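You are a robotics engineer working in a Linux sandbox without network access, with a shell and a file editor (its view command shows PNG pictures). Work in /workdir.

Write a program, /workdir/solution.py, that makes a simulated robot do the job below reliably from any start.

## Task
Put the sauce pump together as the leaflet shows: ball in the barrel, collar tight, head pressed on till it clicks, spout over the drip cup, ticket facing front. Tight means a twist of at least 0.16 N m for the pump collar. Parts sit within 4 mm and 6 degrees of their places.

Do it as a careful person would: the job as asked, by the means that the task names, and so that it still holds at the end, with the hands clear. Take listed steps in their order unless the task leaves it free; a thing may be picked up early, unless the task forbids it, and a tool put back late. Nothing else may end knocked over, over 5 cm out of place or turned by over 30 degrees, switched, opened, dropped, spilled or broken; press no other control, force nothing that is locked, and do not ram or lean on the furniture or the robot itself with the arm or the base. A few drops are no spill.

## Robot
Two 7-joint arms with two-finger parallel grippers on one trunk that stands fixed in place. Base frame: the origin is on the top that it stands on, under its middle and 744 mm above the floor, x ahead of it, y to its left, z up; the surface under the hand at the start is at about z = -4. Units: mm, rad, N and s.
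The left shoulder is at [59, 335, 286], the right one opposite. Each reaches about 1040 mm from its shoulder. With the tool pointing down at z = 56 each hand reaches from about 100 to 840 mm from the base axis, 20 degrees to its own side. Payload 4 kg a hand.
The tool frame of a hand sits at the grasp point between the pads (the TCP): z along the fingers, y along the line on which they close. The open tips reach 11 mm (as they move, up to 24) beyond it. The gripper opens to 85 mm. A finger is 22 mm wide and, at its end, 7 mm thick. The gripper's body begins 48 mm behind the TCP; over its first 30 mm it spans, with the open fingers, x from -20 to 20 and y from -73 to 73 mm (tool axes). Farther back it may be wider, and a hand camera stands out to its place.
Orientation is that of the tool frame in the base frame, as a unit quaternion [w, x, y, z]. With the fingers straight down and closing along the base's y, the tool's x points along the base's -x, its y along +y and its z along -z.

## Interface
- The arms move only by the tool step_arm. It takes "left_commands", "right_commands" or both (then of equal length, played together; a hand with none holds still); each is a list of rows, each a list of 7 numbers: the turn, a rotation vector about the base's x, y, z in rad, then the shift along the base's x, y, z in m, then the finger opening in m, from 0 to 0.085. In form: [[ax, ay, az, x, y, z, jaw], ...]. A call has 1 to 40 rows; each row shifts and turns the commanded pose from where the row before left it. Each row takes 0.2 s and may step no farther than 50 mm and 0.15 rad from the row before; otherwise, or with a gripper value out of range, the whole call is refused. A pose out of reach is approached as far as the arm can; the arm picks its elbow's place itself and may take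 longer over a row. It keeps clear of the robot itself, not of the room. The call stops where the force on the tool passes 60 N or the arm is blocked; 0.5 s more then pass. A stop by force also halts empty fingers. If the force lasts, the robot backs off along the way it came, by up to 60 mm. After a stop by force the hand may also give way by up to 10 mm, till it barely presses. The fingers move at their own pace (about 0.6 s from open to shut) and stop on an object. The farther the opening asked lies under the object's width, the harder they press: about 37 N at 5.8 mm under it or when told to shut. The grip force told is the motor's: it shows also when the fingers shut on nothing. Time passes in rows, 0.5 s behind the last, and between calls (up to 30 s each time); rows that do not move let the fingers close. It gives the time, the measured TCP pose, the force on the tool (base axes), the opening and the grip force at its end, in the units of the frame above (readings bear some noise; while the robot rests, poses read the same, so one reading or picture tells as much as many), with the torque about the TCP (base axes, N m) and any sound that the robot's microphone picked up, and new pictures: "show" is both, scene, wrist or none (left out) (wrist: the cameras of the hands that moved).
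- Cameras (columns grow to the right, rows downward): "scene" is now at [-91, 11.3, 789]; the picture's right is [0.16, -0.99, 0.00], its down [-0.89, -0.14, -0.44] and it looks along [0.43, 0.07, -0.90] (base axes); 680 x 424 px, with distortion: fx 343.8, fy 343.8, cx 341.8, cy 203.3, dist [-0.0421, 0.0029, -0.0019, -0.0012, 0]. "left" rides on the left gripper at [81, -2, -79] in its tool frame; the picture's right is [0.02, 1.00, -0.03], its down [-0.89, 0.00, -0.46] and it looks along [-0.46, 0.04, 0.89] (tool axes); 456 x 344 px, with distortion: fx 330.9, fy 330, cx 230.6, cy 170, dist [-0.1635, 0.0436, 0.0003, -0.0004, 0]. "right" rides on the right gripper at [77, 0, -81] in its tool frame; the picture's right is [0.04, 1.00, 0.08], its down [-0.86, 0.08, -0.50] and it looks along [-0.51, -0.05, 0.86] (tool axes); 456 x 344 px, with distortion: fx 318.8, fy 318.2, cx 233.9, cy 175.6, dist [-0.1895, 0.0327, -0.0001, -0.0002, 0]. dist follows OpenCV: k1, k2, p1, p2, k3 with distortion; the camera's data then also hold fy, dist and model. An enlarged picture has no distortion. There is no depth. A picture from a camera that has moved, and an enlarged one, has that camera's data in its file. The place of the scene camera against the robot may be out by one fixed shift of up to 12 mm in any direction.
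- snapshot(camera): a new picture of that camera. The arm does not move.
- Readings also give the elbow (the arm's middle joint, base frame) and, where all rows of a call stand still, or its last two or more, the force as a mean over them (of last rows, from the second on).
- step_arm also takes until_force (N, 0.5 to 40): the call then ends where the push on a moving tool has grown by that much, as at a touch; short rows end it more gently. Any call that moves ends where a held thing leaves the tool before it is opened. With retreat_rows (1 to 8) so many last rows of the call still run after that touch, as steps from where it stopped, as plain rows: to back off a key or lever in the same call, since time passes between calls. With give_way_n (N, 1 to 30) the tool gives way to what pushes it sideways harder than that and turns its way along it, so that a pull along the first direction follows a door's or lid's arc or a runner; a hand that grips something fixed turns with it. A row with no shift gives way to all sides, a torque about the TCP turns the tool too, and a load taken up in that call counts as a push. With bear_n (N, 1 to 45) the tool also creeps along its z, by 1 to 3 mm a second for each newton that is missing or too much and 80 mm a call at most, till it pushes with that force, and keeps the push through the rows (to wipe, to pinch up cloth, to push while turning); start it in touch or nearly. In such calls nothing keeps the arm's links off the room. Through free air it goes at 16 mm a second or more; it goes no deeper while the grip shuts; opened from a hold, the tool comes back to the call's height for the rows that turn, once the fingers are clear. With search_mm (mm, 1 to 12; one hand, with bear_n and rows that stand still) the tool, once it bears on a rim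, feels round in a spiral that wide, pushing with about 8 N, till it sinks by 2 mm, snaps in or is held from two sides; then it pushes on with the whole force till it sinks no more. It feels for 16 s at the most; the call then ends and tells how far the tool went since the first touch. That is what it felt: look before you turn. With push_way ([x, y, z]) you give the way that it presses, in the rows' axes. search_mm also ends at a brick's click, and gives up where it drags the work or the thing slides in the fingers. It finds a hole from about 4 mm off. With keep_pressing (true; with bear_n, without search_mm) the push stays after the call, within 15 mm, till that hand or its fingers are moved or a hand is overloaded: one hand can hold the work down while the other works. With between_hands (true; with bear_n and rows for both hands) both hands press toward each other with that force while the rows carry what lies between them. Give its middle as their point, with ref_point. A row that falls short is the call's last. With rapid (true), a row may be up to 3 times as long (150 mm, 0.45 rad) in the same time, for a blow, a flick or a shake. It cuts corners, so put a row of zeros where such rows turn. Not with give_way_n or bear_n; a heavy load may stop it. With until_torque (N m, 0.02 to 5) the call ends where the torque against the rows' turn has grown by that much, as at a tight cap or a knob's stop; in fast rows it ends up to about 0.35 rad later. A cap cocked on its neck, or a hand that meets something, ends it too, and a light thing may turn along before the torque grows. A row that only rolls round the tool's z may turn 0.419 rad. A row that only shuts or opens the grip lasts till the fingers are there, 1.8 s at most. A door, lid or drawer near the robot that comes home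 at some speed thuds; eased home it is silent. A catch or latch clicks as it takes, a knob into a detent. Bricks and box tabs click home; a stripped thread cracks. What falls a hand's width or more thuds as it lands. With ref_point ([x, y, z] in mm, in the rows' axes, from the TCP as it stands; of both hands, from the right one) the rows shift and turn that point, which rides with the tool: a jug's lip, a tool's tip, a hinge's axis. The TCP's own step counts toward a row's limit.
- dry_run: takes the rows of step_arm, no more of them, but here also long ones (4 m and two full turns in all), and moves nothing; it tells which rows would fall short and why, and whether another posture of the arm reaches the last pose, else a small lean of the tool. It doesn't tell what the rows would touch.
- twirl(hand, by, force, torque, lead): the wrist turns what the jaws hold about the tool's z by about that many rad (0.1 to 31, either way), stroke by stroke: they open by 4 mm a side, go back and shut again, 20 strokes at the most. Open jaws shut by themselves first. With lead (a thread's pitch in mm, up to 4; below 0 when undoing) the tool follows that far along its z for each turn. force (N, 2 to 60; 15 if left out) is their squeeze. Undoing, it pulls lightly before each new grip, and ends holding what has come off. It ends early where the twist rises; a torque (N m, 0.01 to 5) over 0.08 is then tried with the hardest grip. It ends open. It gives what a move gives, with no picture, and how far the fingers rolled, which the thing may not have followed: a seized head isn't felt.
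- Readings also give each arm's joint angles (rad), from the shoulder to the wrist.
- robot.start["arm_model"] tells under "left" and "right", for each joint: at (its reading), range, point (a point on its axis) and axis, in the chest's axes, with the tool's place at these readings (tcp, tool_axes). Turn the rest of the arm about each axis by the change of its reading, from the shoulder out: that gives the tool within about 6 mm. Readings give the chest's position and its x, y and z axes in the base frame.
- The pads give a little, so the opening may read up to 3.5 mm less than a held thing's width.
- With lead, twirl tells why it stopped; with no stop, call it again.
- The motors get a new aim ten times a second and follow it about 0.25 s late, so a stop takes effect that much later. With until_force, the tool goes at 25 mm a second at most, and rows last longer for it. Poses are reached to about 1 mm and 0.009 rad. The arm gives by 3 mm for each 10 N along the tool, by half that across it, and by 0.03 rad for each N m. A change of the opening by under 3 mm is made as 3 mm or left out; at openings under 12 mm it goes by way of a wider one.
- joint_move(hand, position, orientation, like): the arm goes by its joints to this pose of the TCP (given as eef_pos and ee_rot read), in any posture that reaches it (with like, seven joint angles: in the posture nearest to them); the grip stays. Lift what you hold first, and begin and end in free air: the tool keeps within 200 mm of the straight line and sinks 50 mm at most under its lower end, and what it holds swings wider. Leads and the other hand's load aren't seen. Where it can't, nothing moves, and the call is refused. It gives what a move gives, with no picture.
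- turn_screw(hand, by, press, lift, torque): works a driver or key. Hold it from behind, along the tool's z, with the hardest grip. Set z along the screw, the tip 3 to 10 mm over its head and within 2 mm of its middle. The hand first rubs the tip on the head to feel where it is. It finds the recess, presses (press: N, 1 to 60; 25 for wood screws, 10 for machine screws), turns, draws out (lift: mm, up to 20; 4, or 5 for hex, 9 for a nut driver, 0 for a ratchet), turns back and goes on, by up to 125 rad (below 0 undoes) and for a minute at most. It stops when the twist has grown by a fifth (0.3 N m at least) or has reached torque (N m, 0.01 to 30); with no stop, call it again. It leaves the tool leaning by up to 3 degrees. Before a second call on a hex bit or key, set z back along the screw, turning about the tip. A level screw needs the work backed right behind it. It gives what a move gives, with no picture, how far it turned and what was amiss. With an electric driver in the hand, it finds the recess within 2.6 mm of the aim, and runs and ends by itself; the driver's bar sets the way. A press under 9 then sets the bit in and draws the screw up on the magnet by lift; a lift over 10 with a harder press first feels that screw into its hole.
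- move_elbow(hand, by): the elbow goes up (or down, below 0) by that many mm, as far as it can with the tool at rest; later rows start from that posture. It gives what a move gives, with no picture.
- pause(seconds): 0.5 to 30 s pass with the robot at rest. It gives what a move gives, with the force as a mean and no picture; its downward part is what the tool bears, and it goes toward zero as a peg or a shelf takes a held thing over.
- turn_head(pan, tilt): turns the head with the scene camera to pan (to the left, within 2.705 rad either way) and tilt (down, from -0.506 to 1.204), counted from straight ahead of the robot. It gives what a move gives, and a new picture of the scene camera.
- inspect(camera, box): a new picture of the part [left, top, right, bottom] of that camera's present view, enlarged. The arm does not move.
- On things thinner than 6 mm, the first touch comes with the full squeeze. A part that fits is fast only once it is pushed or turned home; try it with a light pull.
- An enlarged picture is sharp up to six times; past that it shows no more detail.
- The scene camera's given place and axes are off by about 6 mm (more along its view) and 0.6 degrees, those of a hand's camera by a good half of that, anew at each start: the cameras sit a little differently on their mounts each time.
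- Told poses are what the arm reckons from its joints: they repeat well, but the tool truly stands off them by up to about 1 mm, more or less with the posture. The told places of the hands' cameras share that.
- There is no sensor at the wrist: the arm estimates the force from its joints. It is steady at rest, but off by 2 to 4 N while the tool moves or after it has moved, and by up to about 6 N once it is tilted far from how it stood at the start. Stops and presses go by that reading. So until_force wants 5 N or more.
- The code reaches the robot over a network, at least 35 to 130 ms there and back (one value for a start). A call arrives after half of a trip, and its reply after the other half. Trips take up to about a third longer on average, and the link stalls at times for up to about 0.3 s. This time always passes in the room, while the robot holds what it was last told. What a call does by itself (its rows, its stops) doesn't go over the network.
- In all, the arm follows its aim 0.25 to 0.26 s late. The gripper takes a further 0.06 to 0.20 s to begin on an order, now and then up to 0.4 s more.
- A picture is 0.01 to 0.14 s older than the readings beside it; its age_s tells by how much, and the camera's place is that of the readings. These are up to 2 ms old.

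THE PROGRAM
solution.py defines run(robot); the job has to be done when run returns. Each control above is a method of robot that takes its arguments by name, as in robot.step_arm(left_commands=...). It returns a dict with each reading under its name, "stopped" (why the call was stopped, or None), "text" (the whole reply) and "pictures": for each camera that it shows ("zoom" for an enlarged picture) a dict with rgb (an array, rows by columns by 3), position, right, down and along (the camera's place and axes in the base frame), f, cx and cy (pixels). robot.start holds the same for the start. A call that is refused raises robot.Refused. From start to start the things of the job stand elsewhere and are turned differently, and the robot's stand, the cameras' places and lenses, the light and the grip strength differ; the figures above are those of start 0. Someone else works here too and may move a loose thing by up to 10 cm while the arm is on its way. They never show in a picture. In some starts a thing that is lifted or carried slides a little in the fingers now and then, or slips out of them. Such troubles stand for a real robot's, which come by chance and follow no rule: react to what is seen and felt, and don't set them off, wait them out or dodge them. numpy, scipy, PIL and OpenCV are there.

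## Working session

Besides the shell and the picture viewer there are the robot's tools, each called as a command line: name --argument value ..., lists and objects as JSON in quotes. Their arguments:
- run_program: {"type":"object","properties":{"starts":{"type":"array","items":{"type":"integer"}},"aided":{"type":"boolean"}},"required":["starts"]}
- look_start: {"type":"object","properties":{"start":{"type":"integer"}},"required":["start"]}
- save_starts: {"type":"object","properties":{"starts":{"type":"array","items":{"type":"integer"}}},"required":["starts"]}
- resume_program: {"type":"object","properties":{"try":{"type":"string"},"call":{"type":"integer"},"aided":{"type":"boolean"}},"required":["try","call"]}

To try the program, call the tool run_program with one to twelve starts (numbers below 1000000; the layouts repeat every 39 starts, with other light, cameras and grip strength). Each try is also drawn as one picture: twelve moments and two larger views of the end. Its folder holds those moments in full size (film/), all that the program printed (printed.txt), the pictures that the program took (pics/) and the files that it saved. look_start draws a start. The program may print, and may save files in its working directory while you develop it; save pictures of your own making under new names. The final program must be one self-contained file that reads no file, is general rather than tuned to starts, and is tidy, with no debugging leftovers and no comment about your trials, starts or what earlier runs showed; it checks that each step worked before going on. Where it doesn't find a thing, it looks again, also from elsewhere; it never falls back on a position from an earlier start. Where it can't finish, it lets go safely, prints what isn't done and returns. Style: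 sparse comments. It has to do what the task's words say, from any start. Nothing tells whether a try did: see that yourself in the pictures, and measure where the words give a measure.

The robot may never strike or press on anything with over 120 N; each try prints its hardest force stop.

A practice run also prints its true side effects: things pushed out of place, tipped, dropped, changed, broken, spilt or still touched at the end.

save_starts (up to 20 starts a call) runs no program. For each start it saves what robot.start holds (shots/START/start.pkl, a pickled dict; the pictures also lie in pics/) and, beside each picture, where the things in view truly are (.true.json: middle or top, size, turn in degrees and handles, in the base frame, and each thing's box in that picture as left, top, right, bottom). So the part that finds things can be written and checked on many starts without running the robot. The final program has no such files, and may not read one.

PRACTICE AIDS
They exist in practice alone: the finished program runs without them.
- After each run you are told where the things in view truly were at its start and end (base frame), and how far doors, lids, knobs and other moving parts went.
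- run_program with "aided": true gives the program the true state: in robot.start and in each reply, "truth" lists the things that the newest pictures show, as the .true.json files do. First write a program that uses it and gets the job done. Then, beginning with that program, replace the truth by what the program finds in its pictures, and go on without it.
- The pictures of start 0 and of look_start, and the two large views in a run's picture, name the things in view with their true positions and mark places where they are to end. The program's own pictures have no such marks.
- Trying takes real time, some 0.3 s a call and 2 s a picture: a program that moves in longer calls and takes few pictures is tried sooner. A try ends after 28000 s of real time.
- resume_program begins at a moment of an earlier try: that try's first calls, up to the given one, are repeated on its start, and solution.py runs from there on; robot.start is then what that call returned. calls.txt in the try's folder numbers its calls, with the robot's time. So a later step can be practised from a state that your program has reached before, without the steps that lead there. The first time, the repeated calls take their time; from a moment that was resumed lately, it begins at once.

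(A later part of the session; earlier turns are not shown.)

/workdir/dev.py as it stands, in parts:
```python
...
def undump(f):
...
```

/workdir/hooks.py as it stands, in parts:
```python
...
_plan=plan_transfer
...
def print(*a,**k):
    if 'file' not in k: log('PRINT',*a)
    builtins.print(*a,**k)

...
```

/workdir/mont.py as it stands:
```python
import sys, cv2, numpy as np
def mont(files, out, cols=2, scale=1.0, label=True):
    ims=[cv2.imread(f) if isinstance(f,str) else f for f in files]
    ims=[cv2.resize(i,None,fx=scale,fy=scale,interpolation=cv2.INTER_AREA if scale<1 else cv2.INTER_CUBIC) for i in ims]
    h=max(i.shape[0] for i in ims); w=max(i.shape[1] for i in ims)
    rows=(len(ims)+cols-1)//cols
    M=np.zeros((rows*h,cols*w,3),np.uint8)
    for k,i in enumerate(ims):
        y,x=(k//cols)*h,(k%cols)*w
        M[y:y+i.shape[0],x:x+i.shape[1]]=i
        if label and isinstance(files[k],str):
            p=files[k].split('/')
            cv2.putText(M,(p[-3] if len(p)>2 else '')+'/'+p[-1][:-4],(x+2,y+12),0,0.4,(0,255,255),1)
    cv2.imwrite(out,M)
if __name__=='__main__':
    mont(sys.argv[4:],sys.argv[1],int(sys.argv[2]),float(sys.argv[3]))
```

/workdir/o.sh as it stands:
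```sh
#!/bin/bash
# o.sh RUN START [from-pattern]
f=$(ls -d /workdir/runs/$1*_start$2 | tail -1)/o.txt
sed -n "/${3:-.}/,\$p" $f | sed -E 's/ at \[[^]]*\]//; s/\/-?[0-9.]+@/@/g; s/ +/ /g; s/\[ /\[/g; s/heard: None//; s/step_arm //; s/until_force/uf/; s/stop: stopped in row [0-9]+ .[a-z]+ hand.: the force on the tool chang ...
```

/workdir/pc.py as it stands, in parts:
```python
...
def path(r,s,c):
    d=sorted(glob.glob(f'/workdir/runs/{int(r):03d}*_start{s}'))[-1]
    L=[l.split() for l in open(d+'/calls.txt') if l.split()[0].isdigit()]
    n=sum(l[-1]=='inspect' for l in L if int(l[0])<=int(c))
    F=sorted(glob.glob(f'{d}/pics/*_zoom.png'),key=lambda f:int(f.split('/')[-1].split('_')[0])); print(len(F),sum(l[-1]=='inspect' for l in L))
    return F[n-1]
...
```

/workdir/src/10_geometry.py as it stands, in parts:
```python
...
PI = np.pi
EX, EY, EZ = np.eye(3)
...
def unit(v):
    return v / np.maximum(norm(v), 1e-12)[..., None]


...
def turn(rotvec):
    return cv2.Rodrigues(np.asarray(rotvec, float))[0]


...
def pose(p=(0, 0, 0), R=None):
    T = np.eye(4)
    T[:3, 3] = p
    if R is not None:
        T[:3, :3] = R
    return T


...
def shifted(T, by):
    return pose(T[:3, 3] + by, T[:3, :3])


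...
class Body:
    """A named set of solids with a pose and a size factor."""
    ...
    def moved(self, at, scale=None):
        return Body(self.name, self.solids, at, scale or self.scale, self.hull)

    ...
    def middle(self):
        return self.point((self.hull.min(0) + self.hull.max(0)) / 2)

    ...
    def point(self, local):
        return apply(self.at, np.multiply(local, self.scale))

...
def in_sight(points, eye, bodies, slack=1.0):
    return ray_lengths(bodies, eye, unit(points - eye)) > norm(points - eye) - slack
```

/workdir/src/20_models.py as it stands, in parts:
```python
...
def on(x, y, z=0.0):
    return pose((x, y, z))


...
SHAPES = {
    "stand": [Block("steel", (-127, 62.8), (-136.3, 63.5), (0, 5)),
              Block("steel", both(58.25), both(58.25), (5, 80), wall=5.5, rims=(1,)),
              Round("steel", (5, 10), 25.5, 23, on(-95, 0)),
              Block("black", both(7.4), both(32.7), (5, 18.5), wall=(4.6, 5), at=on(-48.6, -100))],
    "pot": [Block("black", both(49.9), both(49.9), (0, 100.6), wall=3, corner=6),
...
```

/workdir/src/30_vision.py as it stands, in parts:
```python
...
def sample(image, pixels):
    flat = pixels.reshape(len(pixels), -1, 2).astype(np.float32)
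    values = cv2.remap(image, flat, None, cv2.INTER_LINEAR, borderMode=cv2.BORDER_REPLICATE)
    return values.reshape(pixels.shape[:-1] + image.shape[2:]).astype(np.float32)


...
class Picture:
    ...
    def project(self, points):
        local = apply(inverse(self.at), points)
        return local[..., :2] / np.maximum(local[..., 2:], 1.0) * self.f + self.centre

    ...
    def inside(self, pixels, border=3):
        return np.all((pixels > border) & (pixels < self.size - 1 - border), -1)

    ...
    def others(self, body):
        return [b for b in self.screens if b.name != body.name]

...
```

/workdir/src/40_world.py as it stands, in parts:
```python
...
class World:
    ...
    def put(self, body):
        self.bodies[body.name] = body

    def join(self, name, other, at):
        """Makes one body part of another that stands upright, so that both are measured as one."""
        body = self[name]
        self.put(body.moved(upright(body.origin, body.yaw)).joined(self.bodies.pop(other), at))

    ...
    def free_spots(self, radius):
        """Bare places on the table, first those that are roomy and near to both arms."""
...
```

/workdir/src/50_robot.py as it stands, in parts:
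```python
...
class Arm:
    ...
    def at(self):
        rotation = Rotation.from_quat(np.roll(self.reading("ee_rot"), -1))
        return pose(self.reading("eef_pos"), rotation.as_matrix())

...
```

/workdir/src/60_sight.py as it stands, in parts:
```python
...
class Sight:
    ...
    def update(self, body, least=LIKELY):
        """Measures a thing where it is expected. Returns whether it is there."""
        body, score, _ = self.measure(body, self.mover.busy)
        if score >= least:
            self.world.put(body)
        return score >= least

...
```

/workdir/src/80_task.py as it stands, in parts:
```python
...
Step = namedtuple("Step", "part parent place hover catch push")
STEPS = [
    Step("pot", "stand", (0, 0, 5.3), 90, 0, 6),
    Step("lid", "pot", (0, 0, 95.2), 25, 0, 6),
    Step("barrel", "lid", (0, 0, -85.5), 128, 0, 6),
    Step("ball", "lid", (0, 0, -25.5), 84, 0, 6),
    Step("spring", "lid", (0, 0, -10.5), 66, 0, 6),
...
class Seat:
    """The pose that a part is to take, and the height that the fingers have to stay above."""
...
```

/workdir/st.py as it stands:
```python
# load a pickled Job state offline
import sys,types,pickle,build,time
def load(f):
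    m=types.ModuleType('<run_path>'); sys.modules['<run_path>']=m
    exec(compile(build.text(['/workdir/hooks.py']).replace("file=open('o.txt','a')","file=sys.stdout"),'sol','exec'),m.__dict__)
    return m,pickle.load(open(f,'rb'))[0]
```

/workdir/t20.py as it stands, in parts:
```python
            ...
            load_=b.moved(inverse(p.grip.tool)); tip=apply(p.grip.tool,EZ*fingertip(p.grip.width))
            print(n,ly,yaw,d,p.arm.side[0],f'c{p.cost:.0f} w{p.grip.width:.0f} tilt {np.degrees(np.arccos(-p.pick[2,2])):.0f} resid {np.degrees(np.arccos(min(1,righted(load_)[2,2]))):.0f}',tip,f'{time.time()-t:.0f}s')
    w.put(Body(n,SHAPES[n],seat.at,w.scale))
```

View /workdir/v/a.png

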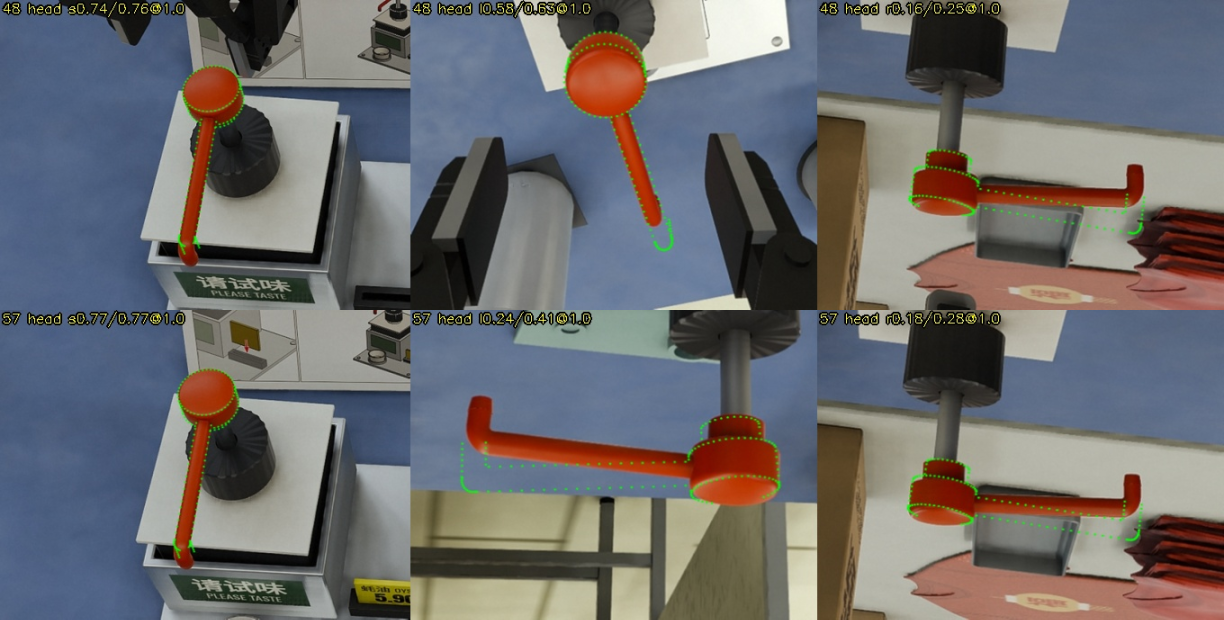

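```bash
cd /workdir && for s in 4 6 7 8; do echo == $s; W=110 ./o.sh 037 $s "STEP head" | sed -n '1,/STEP cup/p' | grep -E "push|snap|miss head|m[0-9]+ head" | sed -E 's/^\[[^]]*\] //; s/^push \[[^ ]* +[^ ]* +([^ ]*) *\] \[[^ ]* +[^ ]* +([^ ]*) *\].* (None|snap)/\1:\2 \3/; s/ None//' | tr '\n' ';' | cut -c1-900; echo; done; cat dev.py
```

```text
== 4
miss head 390.8 -176.4 61.9;m54 head 0.79 s0.83@0.9 l0.52@0.5 r0.87@1.0 tilt 1.8 err [3.5 0.9 0.8];m55 head 0.71 s0.77@0.8 l0.71@0.8 r0.69@0.8 tilt 0.4 err [0.1 2.2 0.2];12.8:3.7;12.6:8.9;12.:8.6;11.6:12.1;11.5:13.9;11.2:15.6;11.:20.1;10.3:20.5;10.2:22.2;9.8:25.7;9.4:27.1;9.:28.7;5.4:26.3;4.1:26.2;2.8:25.7;0.9:24.9;-0.4:22.7;m56 head 0.68 s0.70@0.8 l0.67@0.7 r0.67@0.8 tilt 3.5 err [0.3 2.4 -2.3];m57 head 0.80 s0.82@1.0 l0.76@1.0 r0.88@1.0 tilt 4.3 err [0.4 2.5 -3. ];miss head 1.9 3.4 4.3;9.9:6.8;9.9:8.1;9.9:9.3;9.8:14.;9.8:16.1;9.7:20.8;8.4:20.5;right {} pos [380.0, -149.9, 223.5] F [-1.5, -2.6, 20.8] open 0.0 stop: heard: snap;6.6:20.8 snap;m58 head 0.58 s0.82@0.9 l0.41@1.0 r0.75@0.9 tilt 2.1 err [0.8 1.9 1. ];miss head 0.8 0.4 2.2;

== 6
miss head 416.8 -188.0 36.9;m54 head 0.88 s0.86@0.5 l0.90@0.7 tilt 0.3 err [5.6 -0.9 0.4];m55 head 0.73 s0.79@0.5 l0.73@0.6 r0.71@0.8 tilt 0.8 err [1.7 -2.6 0.2];13.:6.;12.7:8.9;12.9:12.;11.2:12.3;11.:13.3;10.5:17.;10.3:20.1;10.1:21.5;9.6:24.2;9.4:25.9;8.8:28.1;left {} pos [395.5, 116.8, 213.7] F [0.8, -1.2, 23.9] open 33.2 stop: heard: snap;6.:23.9 snap;m56 head 0.68 s0.81@0.5 l0.75@0.6 r0.63@0.8 tilt 1.5 err [0.9 -2.2 -1.2];m57 head 0.75 s0.79@0.7 l0.93@0.8 r0.71@1.0 tilt 1.4 err [1.4 -2.4 -1.3];miss head 1.0 -0.2 1.4;

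== 7
miss head 420.7 -190.0 2.0;m52 head 0.81 s0.87@0.9 l0.84@1.0 r0.77@0.9 tilt 0.4 err [-0.2 0.9 -0.7];m53 head 0.71 s0.80@0.8 l0.74@0.8 r0.64@0.8 tilt 0.1 err [-0.5 -0.5 0.1];13.7:2.2;13.6:7.3;12.8:7.3;11.5:9.9;11.3:11.8;11.:13.8;10.6:17.;9.8:19.;9.4:21.;8.8:22.6;7.7:25.5;6.8:25.3;5.8:25.;3.5:24.5;2.8:25.1;0.8:25.2;-2.5:20.4;left {} pos [342.7, 188.2, 205.6] F [1.0, -0.5, -0.9] open 33.5 stop: heard: snap;m54 head 0.69 s0.79@0.7 l0.68@0.8 r0.65@0.7 tilt 0.4 err [0.2 0.1 -0.7];m55 head 0.80 s0.85@1.0 l0.86@1.0 r0.74@1.0 tilt 1.0 err [0.2 -0.5 -1.3];miss head 1.1 0.4 1.0;6.5:2.9;6.5:7.9;6.4:10.4;6.2:12.1;6.1:17.;6.:18.9;5.8:23.5;5.7:26.1;5.6:28.5;5.7:33.1;5.7:35.2;5.6:39.3;5.4:41.6;5.4:46.;m56 head 0.80 s0.84@1.0 l0.89@1.0 r0.71@1.0 tilt 0.8 err [-0.1 -0.3 -0.8];miss head 1.0 -0.1 0.8;

== 8
miss head 414.2 -186.9 38.0;m43 head 0.87 s0.88@0.6 l0.71@0.3 r0.92@0.6 tilt 0.6 err [0.7 -3.3 1. ];m44 head 0.72 s0.84@0.3 l0.69@0.8 r0.79@0.5 tilt 0.6 err [-0.9 3.7 0.9];14.2:4.1;14.:9.2;13.7:10.5;12.5:11.2;11.:13.8;10.6:16.5;10.4:17.7;10.1:20.1;9.1:22.2;7.7:22.7;6.7:24.5;5.7:25.8;3.9:24.9;3.2:26.6;-1.:18.1;m45 head 0.73 s0.78@0.2 l0.70@0.7 r0.81@0.5 tilt 2.6 err [-1. 4.2 0.5];m46 head 0.73 s0.80@0.3 l0.70@1.0 r0.87@0.7 tilt 2.5 err [-1.1 4.7 1.1];miss head 1.7 2.7 2.8;6.8:2.8;6.8:7.9;6.8:9.7;6.8:11.9;6.7:15.3;6.7:17.7;right {} pos [370.1, -126.7, 229.1] F [-2.7, 0.3, 19.4] open 0.0 stop: heard: snap;5.3:19.4 snap;m47 head 0.77 s0.86@0.9 l0.72@1.0 r0.79@1.0 tilt 1.1 err [-0.5 5.3 1. ];miss head 1.0 0.6 1.5;

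import sys; sys.path.insert(0,'/workdir')
import glob as _g
for _f in sorted(_g.glob('/workdir/src/[0-9]*.py')): exec(compile(open(_f).read(),_f,'exec'))
import pickle,time,json,os,glob
from mont import mont
np.set_printoptions(precision=2,suppress=True,linewidth=170)
def overlay(pic,bodies,text='',k=1,col=(0,255,0)):
    im=cv2.cvtColor(np.clip(pic.image,0,255).astype(np.uint8),cv2.COLOR_RGB2BGR)
    im=cv2.resize(im,None,fx=k,fy=k,interpolation=cv2.INTER_CUBIC if k>=1 else cv2.INTER_AREA)
    for b in bodies:
        _,px,n=pic.outline(b)
        for p,q in zip((px+0.5)*k-0.5,n):
            t=np.array([q[1],-q[0]])*1.2
            cv2.line(im,tuple(np.round((p-t)*16).astype(int).tolist()),tuple(np.round((p+t)*16).astype(int).tolist()),col,1,cv2.LINE_8,4)
    cv2.putText(im,text,(2,12),0,0.45,(0,0,0),3);cv2.putText(im,text,(2,12),0,0.45,(0,255,255),1)
    return im
class _L: pass
def undump(f):
    P,B,R=pickle.load(open(f,'rb')); L={}; out=[]
    def mk(n,at,sc):
        if n in SHAPES: return Body(n,SHAPES[n],at,sc)
        if n.endswith('hand'): return hand_model(n,R[n.split()[0]+'_opening']).moved(at)
    for d in P:
        p=Picture.__new__(Picture); p.__dict__.update(d); p._fields={}; p._paints={}; p.image=cv2.imdecode(d['image'],1)
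        l=L.setdefault(d['lens'][0],_L()); l.name,l.fix=d['lens']; l.casts=[]; p.lens=l
        p.screens=[b for b in (mk(*s) for s in d['screens']) if b]; p.robot=[b for b in p.screens if 'hand' in b.name]; out.append(p)
    return out,[mk(*b) for b in B],R,list(L.values())
```

```bash
cd /workdir && cat > t32.py <<'EOF'
from dev import *
import re
rows=[];ims=[]
for o in sorted(glob.glob('runs/0[23]*/o.txt')):
    for n in re.findall(r'\] m(\d+) ticket (0\.[4-9])',open(o).read()):
        f=o[:-5]+f'm/{n[0]}.pkl'
        if not os.path.exists(f): continue
        try: P,B,R,L=undump(f)
        except Exception as e: continue
        t=B[0]
        y, z = np.mgrid[-20:21, 16:41].reshape(2, -1)
        for p in P:
            facing=unit(p.eye-t.middle)@t.at[:3,0]
            face=t.point(np.c_[np.full(len(y),2*np.sign(facing)),y,z]); px=p.project(face)
            seen=p.inside(px)&in_sight(face,p.eye,p.others(t))
            if abs(facing)>0.15 and seen.mean()>0.3:
                light=sample(p.image,px)[:,1]
                old=(light<0.7*np.percentile(light[seen],85))[seen].mean()
                ground=cv2.morphologyEx(light.reshape(41,25),cv2.MORPH_CLOSE,np.ones((7,1))).ravel()
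                ink=(light<0.7*ground)
                rows.append((facing,old,ink[seen].mean(),seen.mean(),f,p.lens.name,ink[seen&(z>33)].mean() if (seen&(z>33)).sum()>170 else -1))
                im=sample(p.image,px).reshape(41,25,3).transpose(1,0,2)[::-1,::-1,::-1].astype(np.uint8).copy(); im[~seen.reshape(41,25).T[::-1,::-1]]//=3
                ims.append(im)
fr=sorted([k for k,r in enumerate(rows) if r[0]<0],key=lambda k:rows[k][2]); bk=sorted([k for k,r in enumerate(rows) if r[0]>0],key=lambda k:-rows[k][2])
print(len(fr),len(bk))
for S in fr,bk:
    print(np.percentile([rows[k][2] for k in S],[0,5,25,50,75,95,100]),np.percentile([rows[k][6] for k in S if rows[k][6]>=0],[0,5,25,50,75,95,100]))
    for k in S[:6]: print(np.array(rows[k][:4]),*rows[k][4:6])
cv2.imwrite('v/a.png',cv2.resize(np.vstack([np.hstack([np.pad(ims[k],((1,1),(1,1),(0,0))) for k in S[:8]]) for S in (fr,bk,fr[::-1])]),None,fx=3,fy=3,interpolation=0))
EOF
python3 t32.py
```

```text
Traceback (most recent call last):
  File "/workdir/t32.py", line 13, in <module>
    facing=unit(p.eye-t.middle)@t.at[:3,0]
                ^^^^^
  File "/workdir/src/30_vision.py", line 150, in eye
    return self.at[:3, 3]
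           ^^^^^^^
  File "/workdir/src/30_vision.py", line 146, in at
    return shifted(self.told @ self.lens.fix, self.offset)
                                              ^^^^^^^^^^^
AttributeError: 'Picture' object has no attribute 'offset'
```

View /workdir/v/a.png

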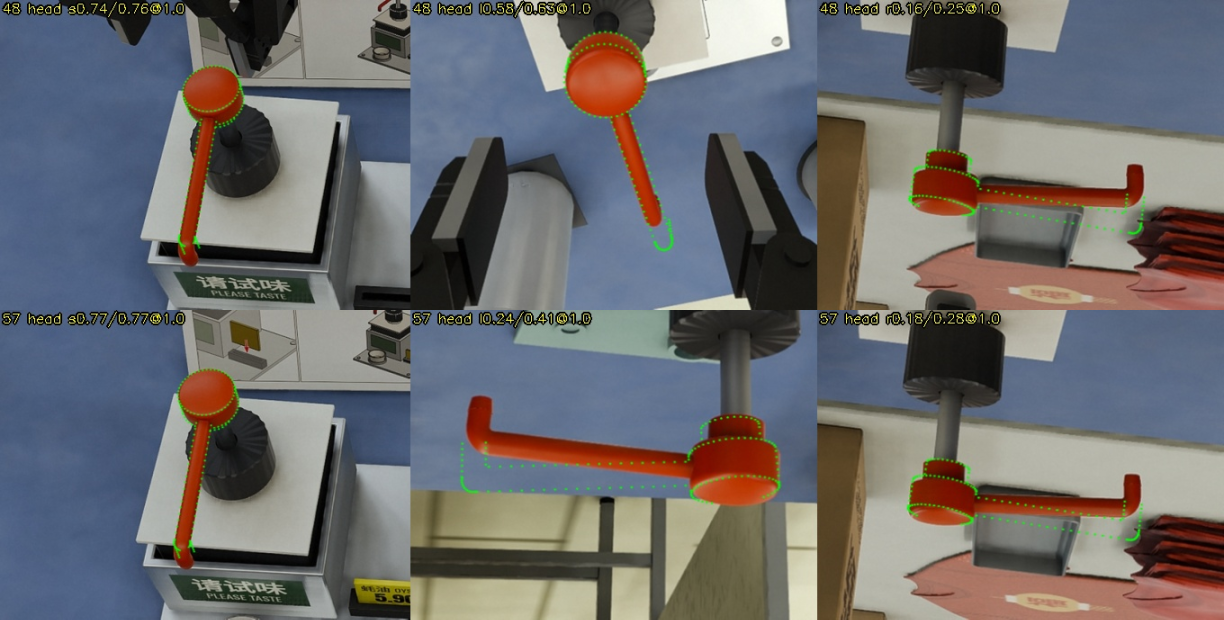

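```bash
cd /workdir && sed -i 's/p=Picture.__new__(Picture); /p=Picture.__new__(Picture); p.offset=np.zeros(3); p.slack=1.0; /' dev.py && python3 t32.py
```

```text
130 136
[0.   0.   0.07 0.28 0.33 0.37 0.4 ] [0.   0.   0.04 0.26 0.36 0.43 0.48]
[-0.35  0.12  0.    0.34] runs/029_start7/m/63.pkl right
[-0.46  0.32  0.    1.  ] runs/030_start11/m/12.pkl scene
[-0.66  0.17  0.    1.  ] runs/030_start6/m/12.pkl scene
[-0.65  0.14  0.    0.87] runs/033_start6/m/52.pkl scene
[-0.7   0.14  0.    0.84] runs/033_start6/m/52.pkl left
[-0.65  0.14  0.    0.88] runs/033_start6/m/53.pkl scene
[0.   0.   0.   0.   0.   0.   0.12] [0.  0.  0.  0.  0.  0.  0.1]
[0.16 0.37 0.12 0.93] runs/030_start11/m/62.pkl right
[0.81 0.02 0.01 0.95] runs/037_start4/m/69.pkl scene
[0.29 0.22 0.01 1.  ] runs/030_start11/m/11.pkl right
[0.34 0.04 0.   1.  ] runs/030_start6/m/11.pkl right
[0.46 0.03 0.   0.86] runs/037_start4/m/63.pkl scene
[0.49 0.   0.   1.  ] runs/037_start4/m/69.pkl left
```

View /workdir/v/a.png

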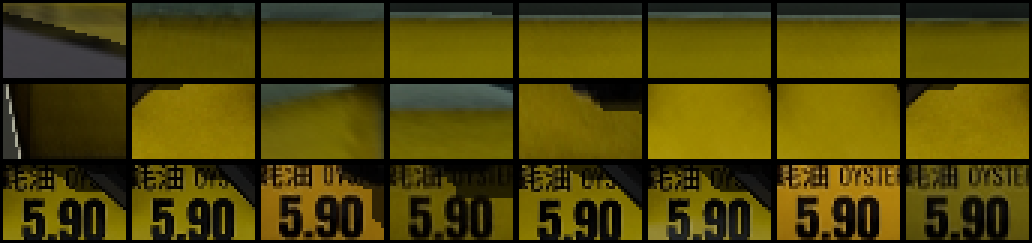

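```bash
cd /workdir && cat >> t32.py <<'EOF'
S=[k for k in sorted(range(len(rows)),key=lambda k:rows[k][2]) if 0.015<rows[k][2]][:24]
print([(round(rows[k][0],2).item(),round(rows[k][2],2).item(),round(float(rows[k][6]),2)) for k in S])
cv2.imwrite('v/a.png',cv2.resize(np.vstack([np.hstack([np.pad(ims[k],((1,1),(1,1),(0,0))) for k in S[j:j+8]]) for j in (0,8,16)]),None,fx=3,fy=3,interpolation=0))
EOF
python3 t32.py | tail -1
```

```text
[(-0.26, 0.02, 0.0), (-0.26, 0.02, 0.0), (-0.17, 0.02, -1.0), (-0.26, 0.02, 0.01), (-0.17, 0.03, -1.0), (-0.22, 0.03, -1.0), (-0.22, 0.03, -1.0), (-0.22, 0.04, -1.0), (-0.5, 0.04, -1.0), (-0.25, 0.04, 0.02), (-0.3, 0.05, -1.0), (-0.24, 0.05, 0.05), (-0.24, 0.05, 0.03), (-0.23, 0.05, 0.02), (-0.24, 0.05, 0.03), (-0.17, 0.05, -1.0), (-0.24, 0.06, 0.05), (-0.22, 0.06, -1.0), (-0.17, 0.06, -1.0), (-0.24, 0.07, 0.04), (-0.19, 0.07, 0.03), (-0.2, 0.08, 0.03), (-0.19, 0.08, 0.0), (-0.16, 0.09, 0.08)]
```

View /workdir/v/a.png

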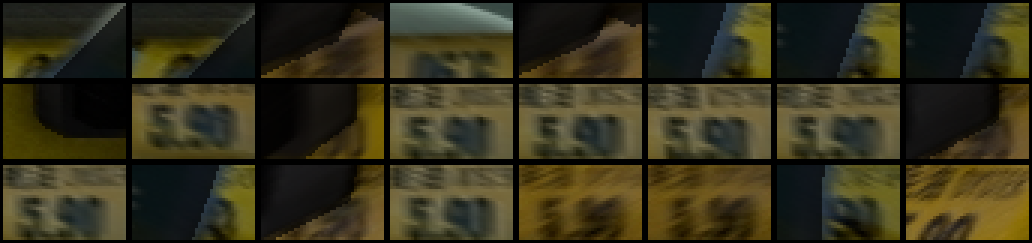

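```bash
cd /workdir && sed -i 's/cv2.morphologyEx(light.reshape(41,25),cv2.MORPH_CLOSE,np.ones((7,1)))/cv2.morphologyEx((light*seen).reshape(41,25),cv2.MORPH_CLOSE,np.ones((13,1)))/; s/light<0.7\*ground/light<0.8*ground/' t32.py && python3 t32.py | tail -9; cat ed.py
```

```text
[-0.31  0.1   0.    0.8 ] runs/033_start6/m/56.pkl right
[0.   0.   0.   0.   0.   0.   0.18] [0.   0.   0.   0.   0.   0.01 0.19]
[0.16 0.37 0.18 0.93] runs/030_start11/m/62.pkl right
[0.29 0.22 0.04 1.  ] runs/030_start11/m/11.pkl right
[0.34 0.04 0.01 1.  ] runs/030_start6/m/11.pkl right
[0.81 0.02 0.01 0.95] runs/037_start4/m/71.pkl scene
[0.81 0.02 0.01 0.95] runs/037_start4/m/69.pkl scene
[0.61 0.09 0.01 0.84] runs/033_start6/m/55.pkl scene
[(-0.35, 0.02, 0.03), (0.29, 0.04, 0.06), (-0.26, 0.04, 0.0), (-0.26, 0.06, 0.0), (-0.35, 0.06, 0.05), (-0.35, 0.06, 0.04), (-0.3, 0.09, -1.0), (-0.22, 0.09, -1.0), (-0.22, 0.11, -1.0), (-0.22, 0.12, -1.0), (-0.17, 0.12, -1.0), (-0.22, 0.12, -1.0), (-0.26, 0.13, 0.03), (-0.17, 0.14, -1.0), (0.16, 0.18, 0.19), (-0.17, 0.21, -1.0), (-0.24, 0.21, 0.18), (-0.19, 0.21, 0.08), (-0.25, 0.22, 0.16), (-0.16, 0.23, 0.3), (-0.24, 0.23, 0.18), (-0.31, 0.23, -1.0), (-0.17, 0.23, 0.28), (-0.62, 0.23, 0.0)]
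import glob
def sub(f,a,b,n=1):
    f=glob.glob(f'/workdir/src/{f}*')[0] if f[0].isdigit() else f
    s=open(f).read(); assert a in s,(f,a[:70]); open(f,'w').write(s.replace(a,b,n))
def cut(f,a,z,b):
    "replace from marker a up to (not including) marker z"
    f=glob.glob(f'/workdir/src/{f}*')[0] if f[0].isdigit() else f
    s=open(f).read(); i=s.index(a); j=s.index(z,i+1) if z else len(s); open(f,'w').write(s[:i]+b+s[j:])
```

```bash
cd /workdir && for f in runs/0[23]*/o.txt; do awk -v f=$(basename $(dirname $f)) '/STEP/{s=$NF; n++} /left the tool|DROP/ && !/PRINT/ {printf "%s %s %s | ", f, s, ($0 ~ /DROP/ ? "DROP" : "")} END{}' $f; done; echo; for f in runs/0[23]*/o.txt; do echo -n "$(basename $(dirname $f) | sed s/_start/:/):$(grep STEP $f | tail -1 | awk '{print $NF}')$(grep -c STEP $f) "; done; echo; W=150 ./o.sh 037 4 "STEP ticket" | head -24
```

```text
029_start4 pot  | 029_start5 lid  | 029_start6 barrel  | 030_start12 lid  | 030_start14 pot  | 030_start14 plunger  | 030_start6 pot  | 034_start6 head  | 034_start6 head  | 035_start6 head  | 037_start12 pot  | 037_start12 pot  | 037_start4 plunger  | 037_start4 ticket  | 037_start6 ticket  | 
020:0:0 021:0:0 022:0:0 023:0:plunger6 024:0:head3 025:0:ticket10 025:1:plunger6 025:2:spring5 026:1:ticket10 026:2:spring5 026:3:head8 026:4:spring5 026:5:spring5 026:7:lid2 028:2:ticket10 028:3:lid2 028:4:collar7 028:5:ticket10 028:6:ball4 028:7:head8 029:10:0 029:2:head13 029:3:head13 029:4:head13 029:5:head13 029:6:barrel3 029:7:head13 029:8:cup9 029:9:head13 030:10:pot1 030:11:head13 030:12:spring5 030:13:head13 030:14:head13 030:6:pot1 030:8:ticket10 031:8:head4 032:14:0 033:6:ticket10 034:6:head3 035:6:head1 036:3:head1 037:10:pot1 037:12:lid2 037:15:lid2 037:3:head13 037:4:ticket10 037:6:ticket10 037:7:head13 037:8:head13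 
[594 693s 1279r] STEP ticket
[594 693s 1279r] miss ticket 461.1 -6.9 167.6
[594 693s 1279r] plan ticket 0.0r left cost 2.1 grip 0.4 tilt 6 roll 1.8
[602 707s 1294r] m62 ticket 0.78 s0.61@0.4 l0.88@0.8 r0.76@0.8 tilt 0.2 err [0.3 -1.4 -3.2]
[602 707s 1294r] plan ticket 0.0r left cost 1.8 grip 0.4 tilt 0 roll 1.7
[607 709s 1298r] m63 ticket 0.80 s0.63@0.4 l0.91@0.8 r0.75@0.8 tilt 0.3 err [0.2 -1.1 -2.3]
[609 713s 1301r] left {'uf': 8.0} pos [384.0, 209.8, 49.8] F [-1.2, -0.1, 1.0] open 17.7 stop: 
[613 719s 1312r] left {} pos [418.1, 109.6, 296.6] F [0.2, 1.1, 0.9] open 0.0 stop: stopped in row 13 (left hand): the held thing left the tool; the c
[613 719s 1312r] PRINT Trouble with the ticket: the left hand did not arrive (stopped in row 13 (left hand): the held thing left the tool; the command
[616 720s 1315r] m64 ticket 0.05 s0.00@0.8 r0.00@0.7 tilt 8.7 err [-104.8 -365.7 25.6]
[636 727s 1342r] m65 ticket 0.86 s0.87@1.0 l0.87@1.0 r0.56@0.2 tilt 89.8 err [1.1 -0.5 0.6]
[636 727s 1342r] miss ticket 375.4 -47.6 149.1
[636 727s 1342r] plan ticket 0.3r NONE
[636 727s 1342r] plan ticket 0.0r left cost 12.3 grip 11.3 tilt nan roll -0.2
[642 741s 1352r] m66 ticket 0.92 s0.89@0.9 l0.95@1.0 r0.56@0.1 tilt 88.5 err [1.6 -0.4 1.6]
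[644 744s 1355r] left {'uf': 8.0} pos [452.4, 113.6, 18.5] F [-0.1, 0.1, 1.9] open 63.9 stop: 
[648 750s 1361r] PRINT Trouble with the ticket: the fingers did not get hold of the ticket.
[648 750s 1361r] miss ticket 375.8 -46.1 149.2
[648 750s 1362r] plan ticket 0.3r NONE
[648 750s 1362r] plan ticket 0.0r right cost 12.3 grip 11.1 tilt nan roll -1.5
[660 771s 1383r] m67 ticket 0.90 s0.90@0.9 l0.88@1.0 r0.92@1.0 tilt 89.5 err [1.2 -0.5 1.6]
[660 771s 1383r] plan ticket 0.3r NONE
[660 771s 1383r] plan ticket 0.0r right cost 11.7 grip 11.5 tilt 0 roll -1.5
[665 773s 1387r] m68 ticket 0.90 s0.91@0.9 l0.88@1.0 r0.94@1.0 tilt 89.6 err [1.1 -0.2 1.4]
```

```bash
cd /workdir && cat > t33.py <<'EOF'
from st import *
from builtins import print
import sys
for run in sys.argv[1:]:
  m,j=load(f'runs/{run}/state_ticket.pkl'); globals().update({k:v for k,v in m.__dict__.items() if k not in('print','sys','run')})
  w=j.world; spot=w.free_spots(60)[0]; out=[]
  seats=[j.seat(STEPS[-1])]+([Seat(Step('ticket','rest',0,24,0,6),w['rest'].at@on(0,0,5),2,w.table)] if 'rest' in w.bodies else [])
  for seat in seats:
    for ly in (1,-1):
        o=[]
        for yaw in (0.3,1.9,3.4,5):
            b=Body('ticket',SHAPES['ticket'],pose(R=turn(EZ*yaw)@turn(EY*ly*PI/2)),w.scale); b=b.moved(shifted(b.at,spot-np.r_[b.middle[:2],b.foot]))
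            w.put(b); p=m._plan(j.mover,b,seat); o.append(f'{p.cost:.0f}' if p else '-')
        out.append(seat.step.parent+(' up ' if b.at[2,0]<0 else ' down ')+','.join(o))
  print(run,spot.round(),*out,sep=' | ')
EOF
python3 t33.py 037_start{3,4,6,7,8} 030_start1{1,3,4} 029_start{2,5,9}
```

```text
037_start3 | [ 358. -296.    1.] | stand up -,-,-,- | stand down -,-,-,- | rest up -,-,-,- | rest down -,-,-,-
037_start4 | [344.  26.  -3.] | stand up -,-,-,- | stand down -,-,-,- | rest up -,37,-,- | rest down -,-,-,37
037_start6 | [232. 292.  -7.] | stand up -,-,-,- | stand down -,-,-,- | rest up 24,-,-,33 | rest down -,-,24,-
037_start7 | [218. -30.  -8.] | stand up -,-,-,- | stand down -,-,-,- | rest up 25,-,-,25 | rest down -,25,25,-
037_start8 | [386.  54.  -8.] | stand up -,-,-,- | stand down -,-,-,- | rest up 35,39,24,- | rest down 24,-,32,26
030_start11 | [288. 110.  -8.] | stand up -,-,-,- | stand down -,-,-,- | rest up 25,25,25,- | rest down 25,-,25,25
030_start13 | [ 358. -380.   -3.] | stand up -,-,-,- | stand down -,-,-,- | rest up -,24,-,24 | rest down -,24,-,24
030_start14 | [232. -72.  -5.] | stand up -,-,-,- | stand down -,-,-,- | rest up 26,-,28,- | rest down 26,-,27,-Traceback (most recent call last):
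  File "/workdir/t33.py", line 6, in <module>
    w=j.world; spot=w.free_spots(60)[0]; out=[]
                    ~~~~~~~~~~~~^^^^
  File "sol", line 1011, in free_spots
AttributeError: 'World' object has no attribute 'bare'
```

```bash
cd /workdir && W=140 ./o.sh 037 6 "STEP ticket" | sed -n 4,24p
```

```text
[500 596s 1077r] m61 ticket 0.80 s0.79@0.7 l0.84@0.8 r0.76@0.8 tilt 0.2 err [0.2 0.3 -0.4]
[500 596s 1078r] plan ticket 0.0r left cost 1.6 grip 0.4 tilt 0 roll 1.5
[505 599s 1082r] m62 ticket 0.82 s0.74@0.5 l0.92@1.0 r0.70@0.8 tilt 0.3 err [0.2 0.3 -0.5]
[507 603s 1085r] left {'uf': 8.0} pos [670.4, 354.7, 50.2] F [-0.2, 0.8, 2.6] open 17.6 stop: 
[509 606s 1090r] left {} pos [670.3, 355.1, 86.6] F [0.9, 1.8, -0.6] open 0.0 stop: stopped in row 5 (left hand): the held thing left the to
[509 606s 1090r] PRINT Trouble with the ticket: the left hand did not arrive (stopped in row 5 (left hand): the held thing left the tool; th
[512 607s 1093r] m63 ticket 0.01 s0.00@0.7 r0.00@0.7 tilt 3.5 err [-373.6 -284.4 -0. ]
[532 615s 1115r] m64 ticket 0.73 s0.72@0.7 l0.74@0.7 r0.72@0.8 tilt 7.8 err [0.2 0.1 -1.5]
[532 615s 1116r] miss ticket 468.4 -3.4 143.2
[532 615s 1116r] plan ticket 0.0r left cost 2.3 grip 0.4 tilt 8 roll 1.5
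[538 625s 1125r] m65 ticket 0.79 s0.70@0.6 l0.91@0.9 r0.70@0.8 tilt 7.9 err [-0.3 0.3 -0.5]
[540 629s 1128r] left {'uf': 8.0} pos [664.0, 353.3, 50.7] F [0.3, -0.9, 2.8] open 17.6 stop: 
[548 643s 1156r] m66 ticket 0.71 s0.80@0.6 l0.66@1.0 r0.79@0.7 tilt 0.1 err [-0.6 -0.1 0.3]
[548 643s 1156r] slide [1.2 -0. -0.3] [-0. 0.2 -180. ]
[548 643s 1156r] PRINT Trouble with the ticket: the ticket has turned in the fingers.
[549 646s 1160r] plan ticket 0.1r left cost 1.3 grip 0.4 tilt 8 roll 1.1
[552 651s 1170r] left {'uf': 6.0} pos [316.6, -173.9, 44.9] F [1.5, 1.0, 2.2] open 4.0 TOUCH 
[556 654s 1176r] m67 ticket 0.05 s0.03@0.8 l0.01@1.0 tilt 8.0 err [4.5 21. 20.5]
[562 661s 1184r] m68 ticket 0.07 s0.04@1.0 l0.12@0.6 tilt 0.6 err [1.6 23.3 20.6]
[579 670s 1205r] m69 ticket 0.04 s0.19@1.0 l-0.05@0.9 tilt 1.2 err [4.8 2.3 20. ]
[581 670s 1207r] m70 ticket 0.04 s0.19@1.0 l-0.04@1.0 tilt 5.4 err [-19.8 3.6 20.1]
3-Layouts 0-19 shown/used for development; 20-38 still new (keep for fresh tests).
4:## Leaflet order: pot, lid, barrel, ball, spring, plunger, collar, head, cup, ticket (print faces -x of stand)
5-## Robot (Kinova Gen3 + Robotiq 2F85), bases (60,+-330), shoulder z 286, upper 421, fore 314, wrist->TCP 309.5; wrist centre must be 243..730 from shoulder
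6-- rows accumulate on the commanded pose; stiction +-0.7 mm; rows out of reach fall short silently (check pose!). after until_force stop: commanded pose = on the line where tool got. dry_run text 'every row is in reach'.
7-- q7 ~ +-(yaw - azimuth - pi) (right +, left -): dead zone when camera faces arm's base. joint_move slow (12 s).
--
--
23-## Context 2
24:- layouts repeat exactly (start+39 same positions/heights/lying plunger). Runs go ~3x parallel. Things can hide behind arm bases on outer side (layout 7 lid, 8 plunger, 10/18 ticket). third carton (child shirts) y>=673.
25-- survey data (p_survey.py): runs/015_start{2,19}, 016_start39..51, 017_start52..57 data.pkl = (start,[(tag,cam,data,readings)]); loader ds.py
```

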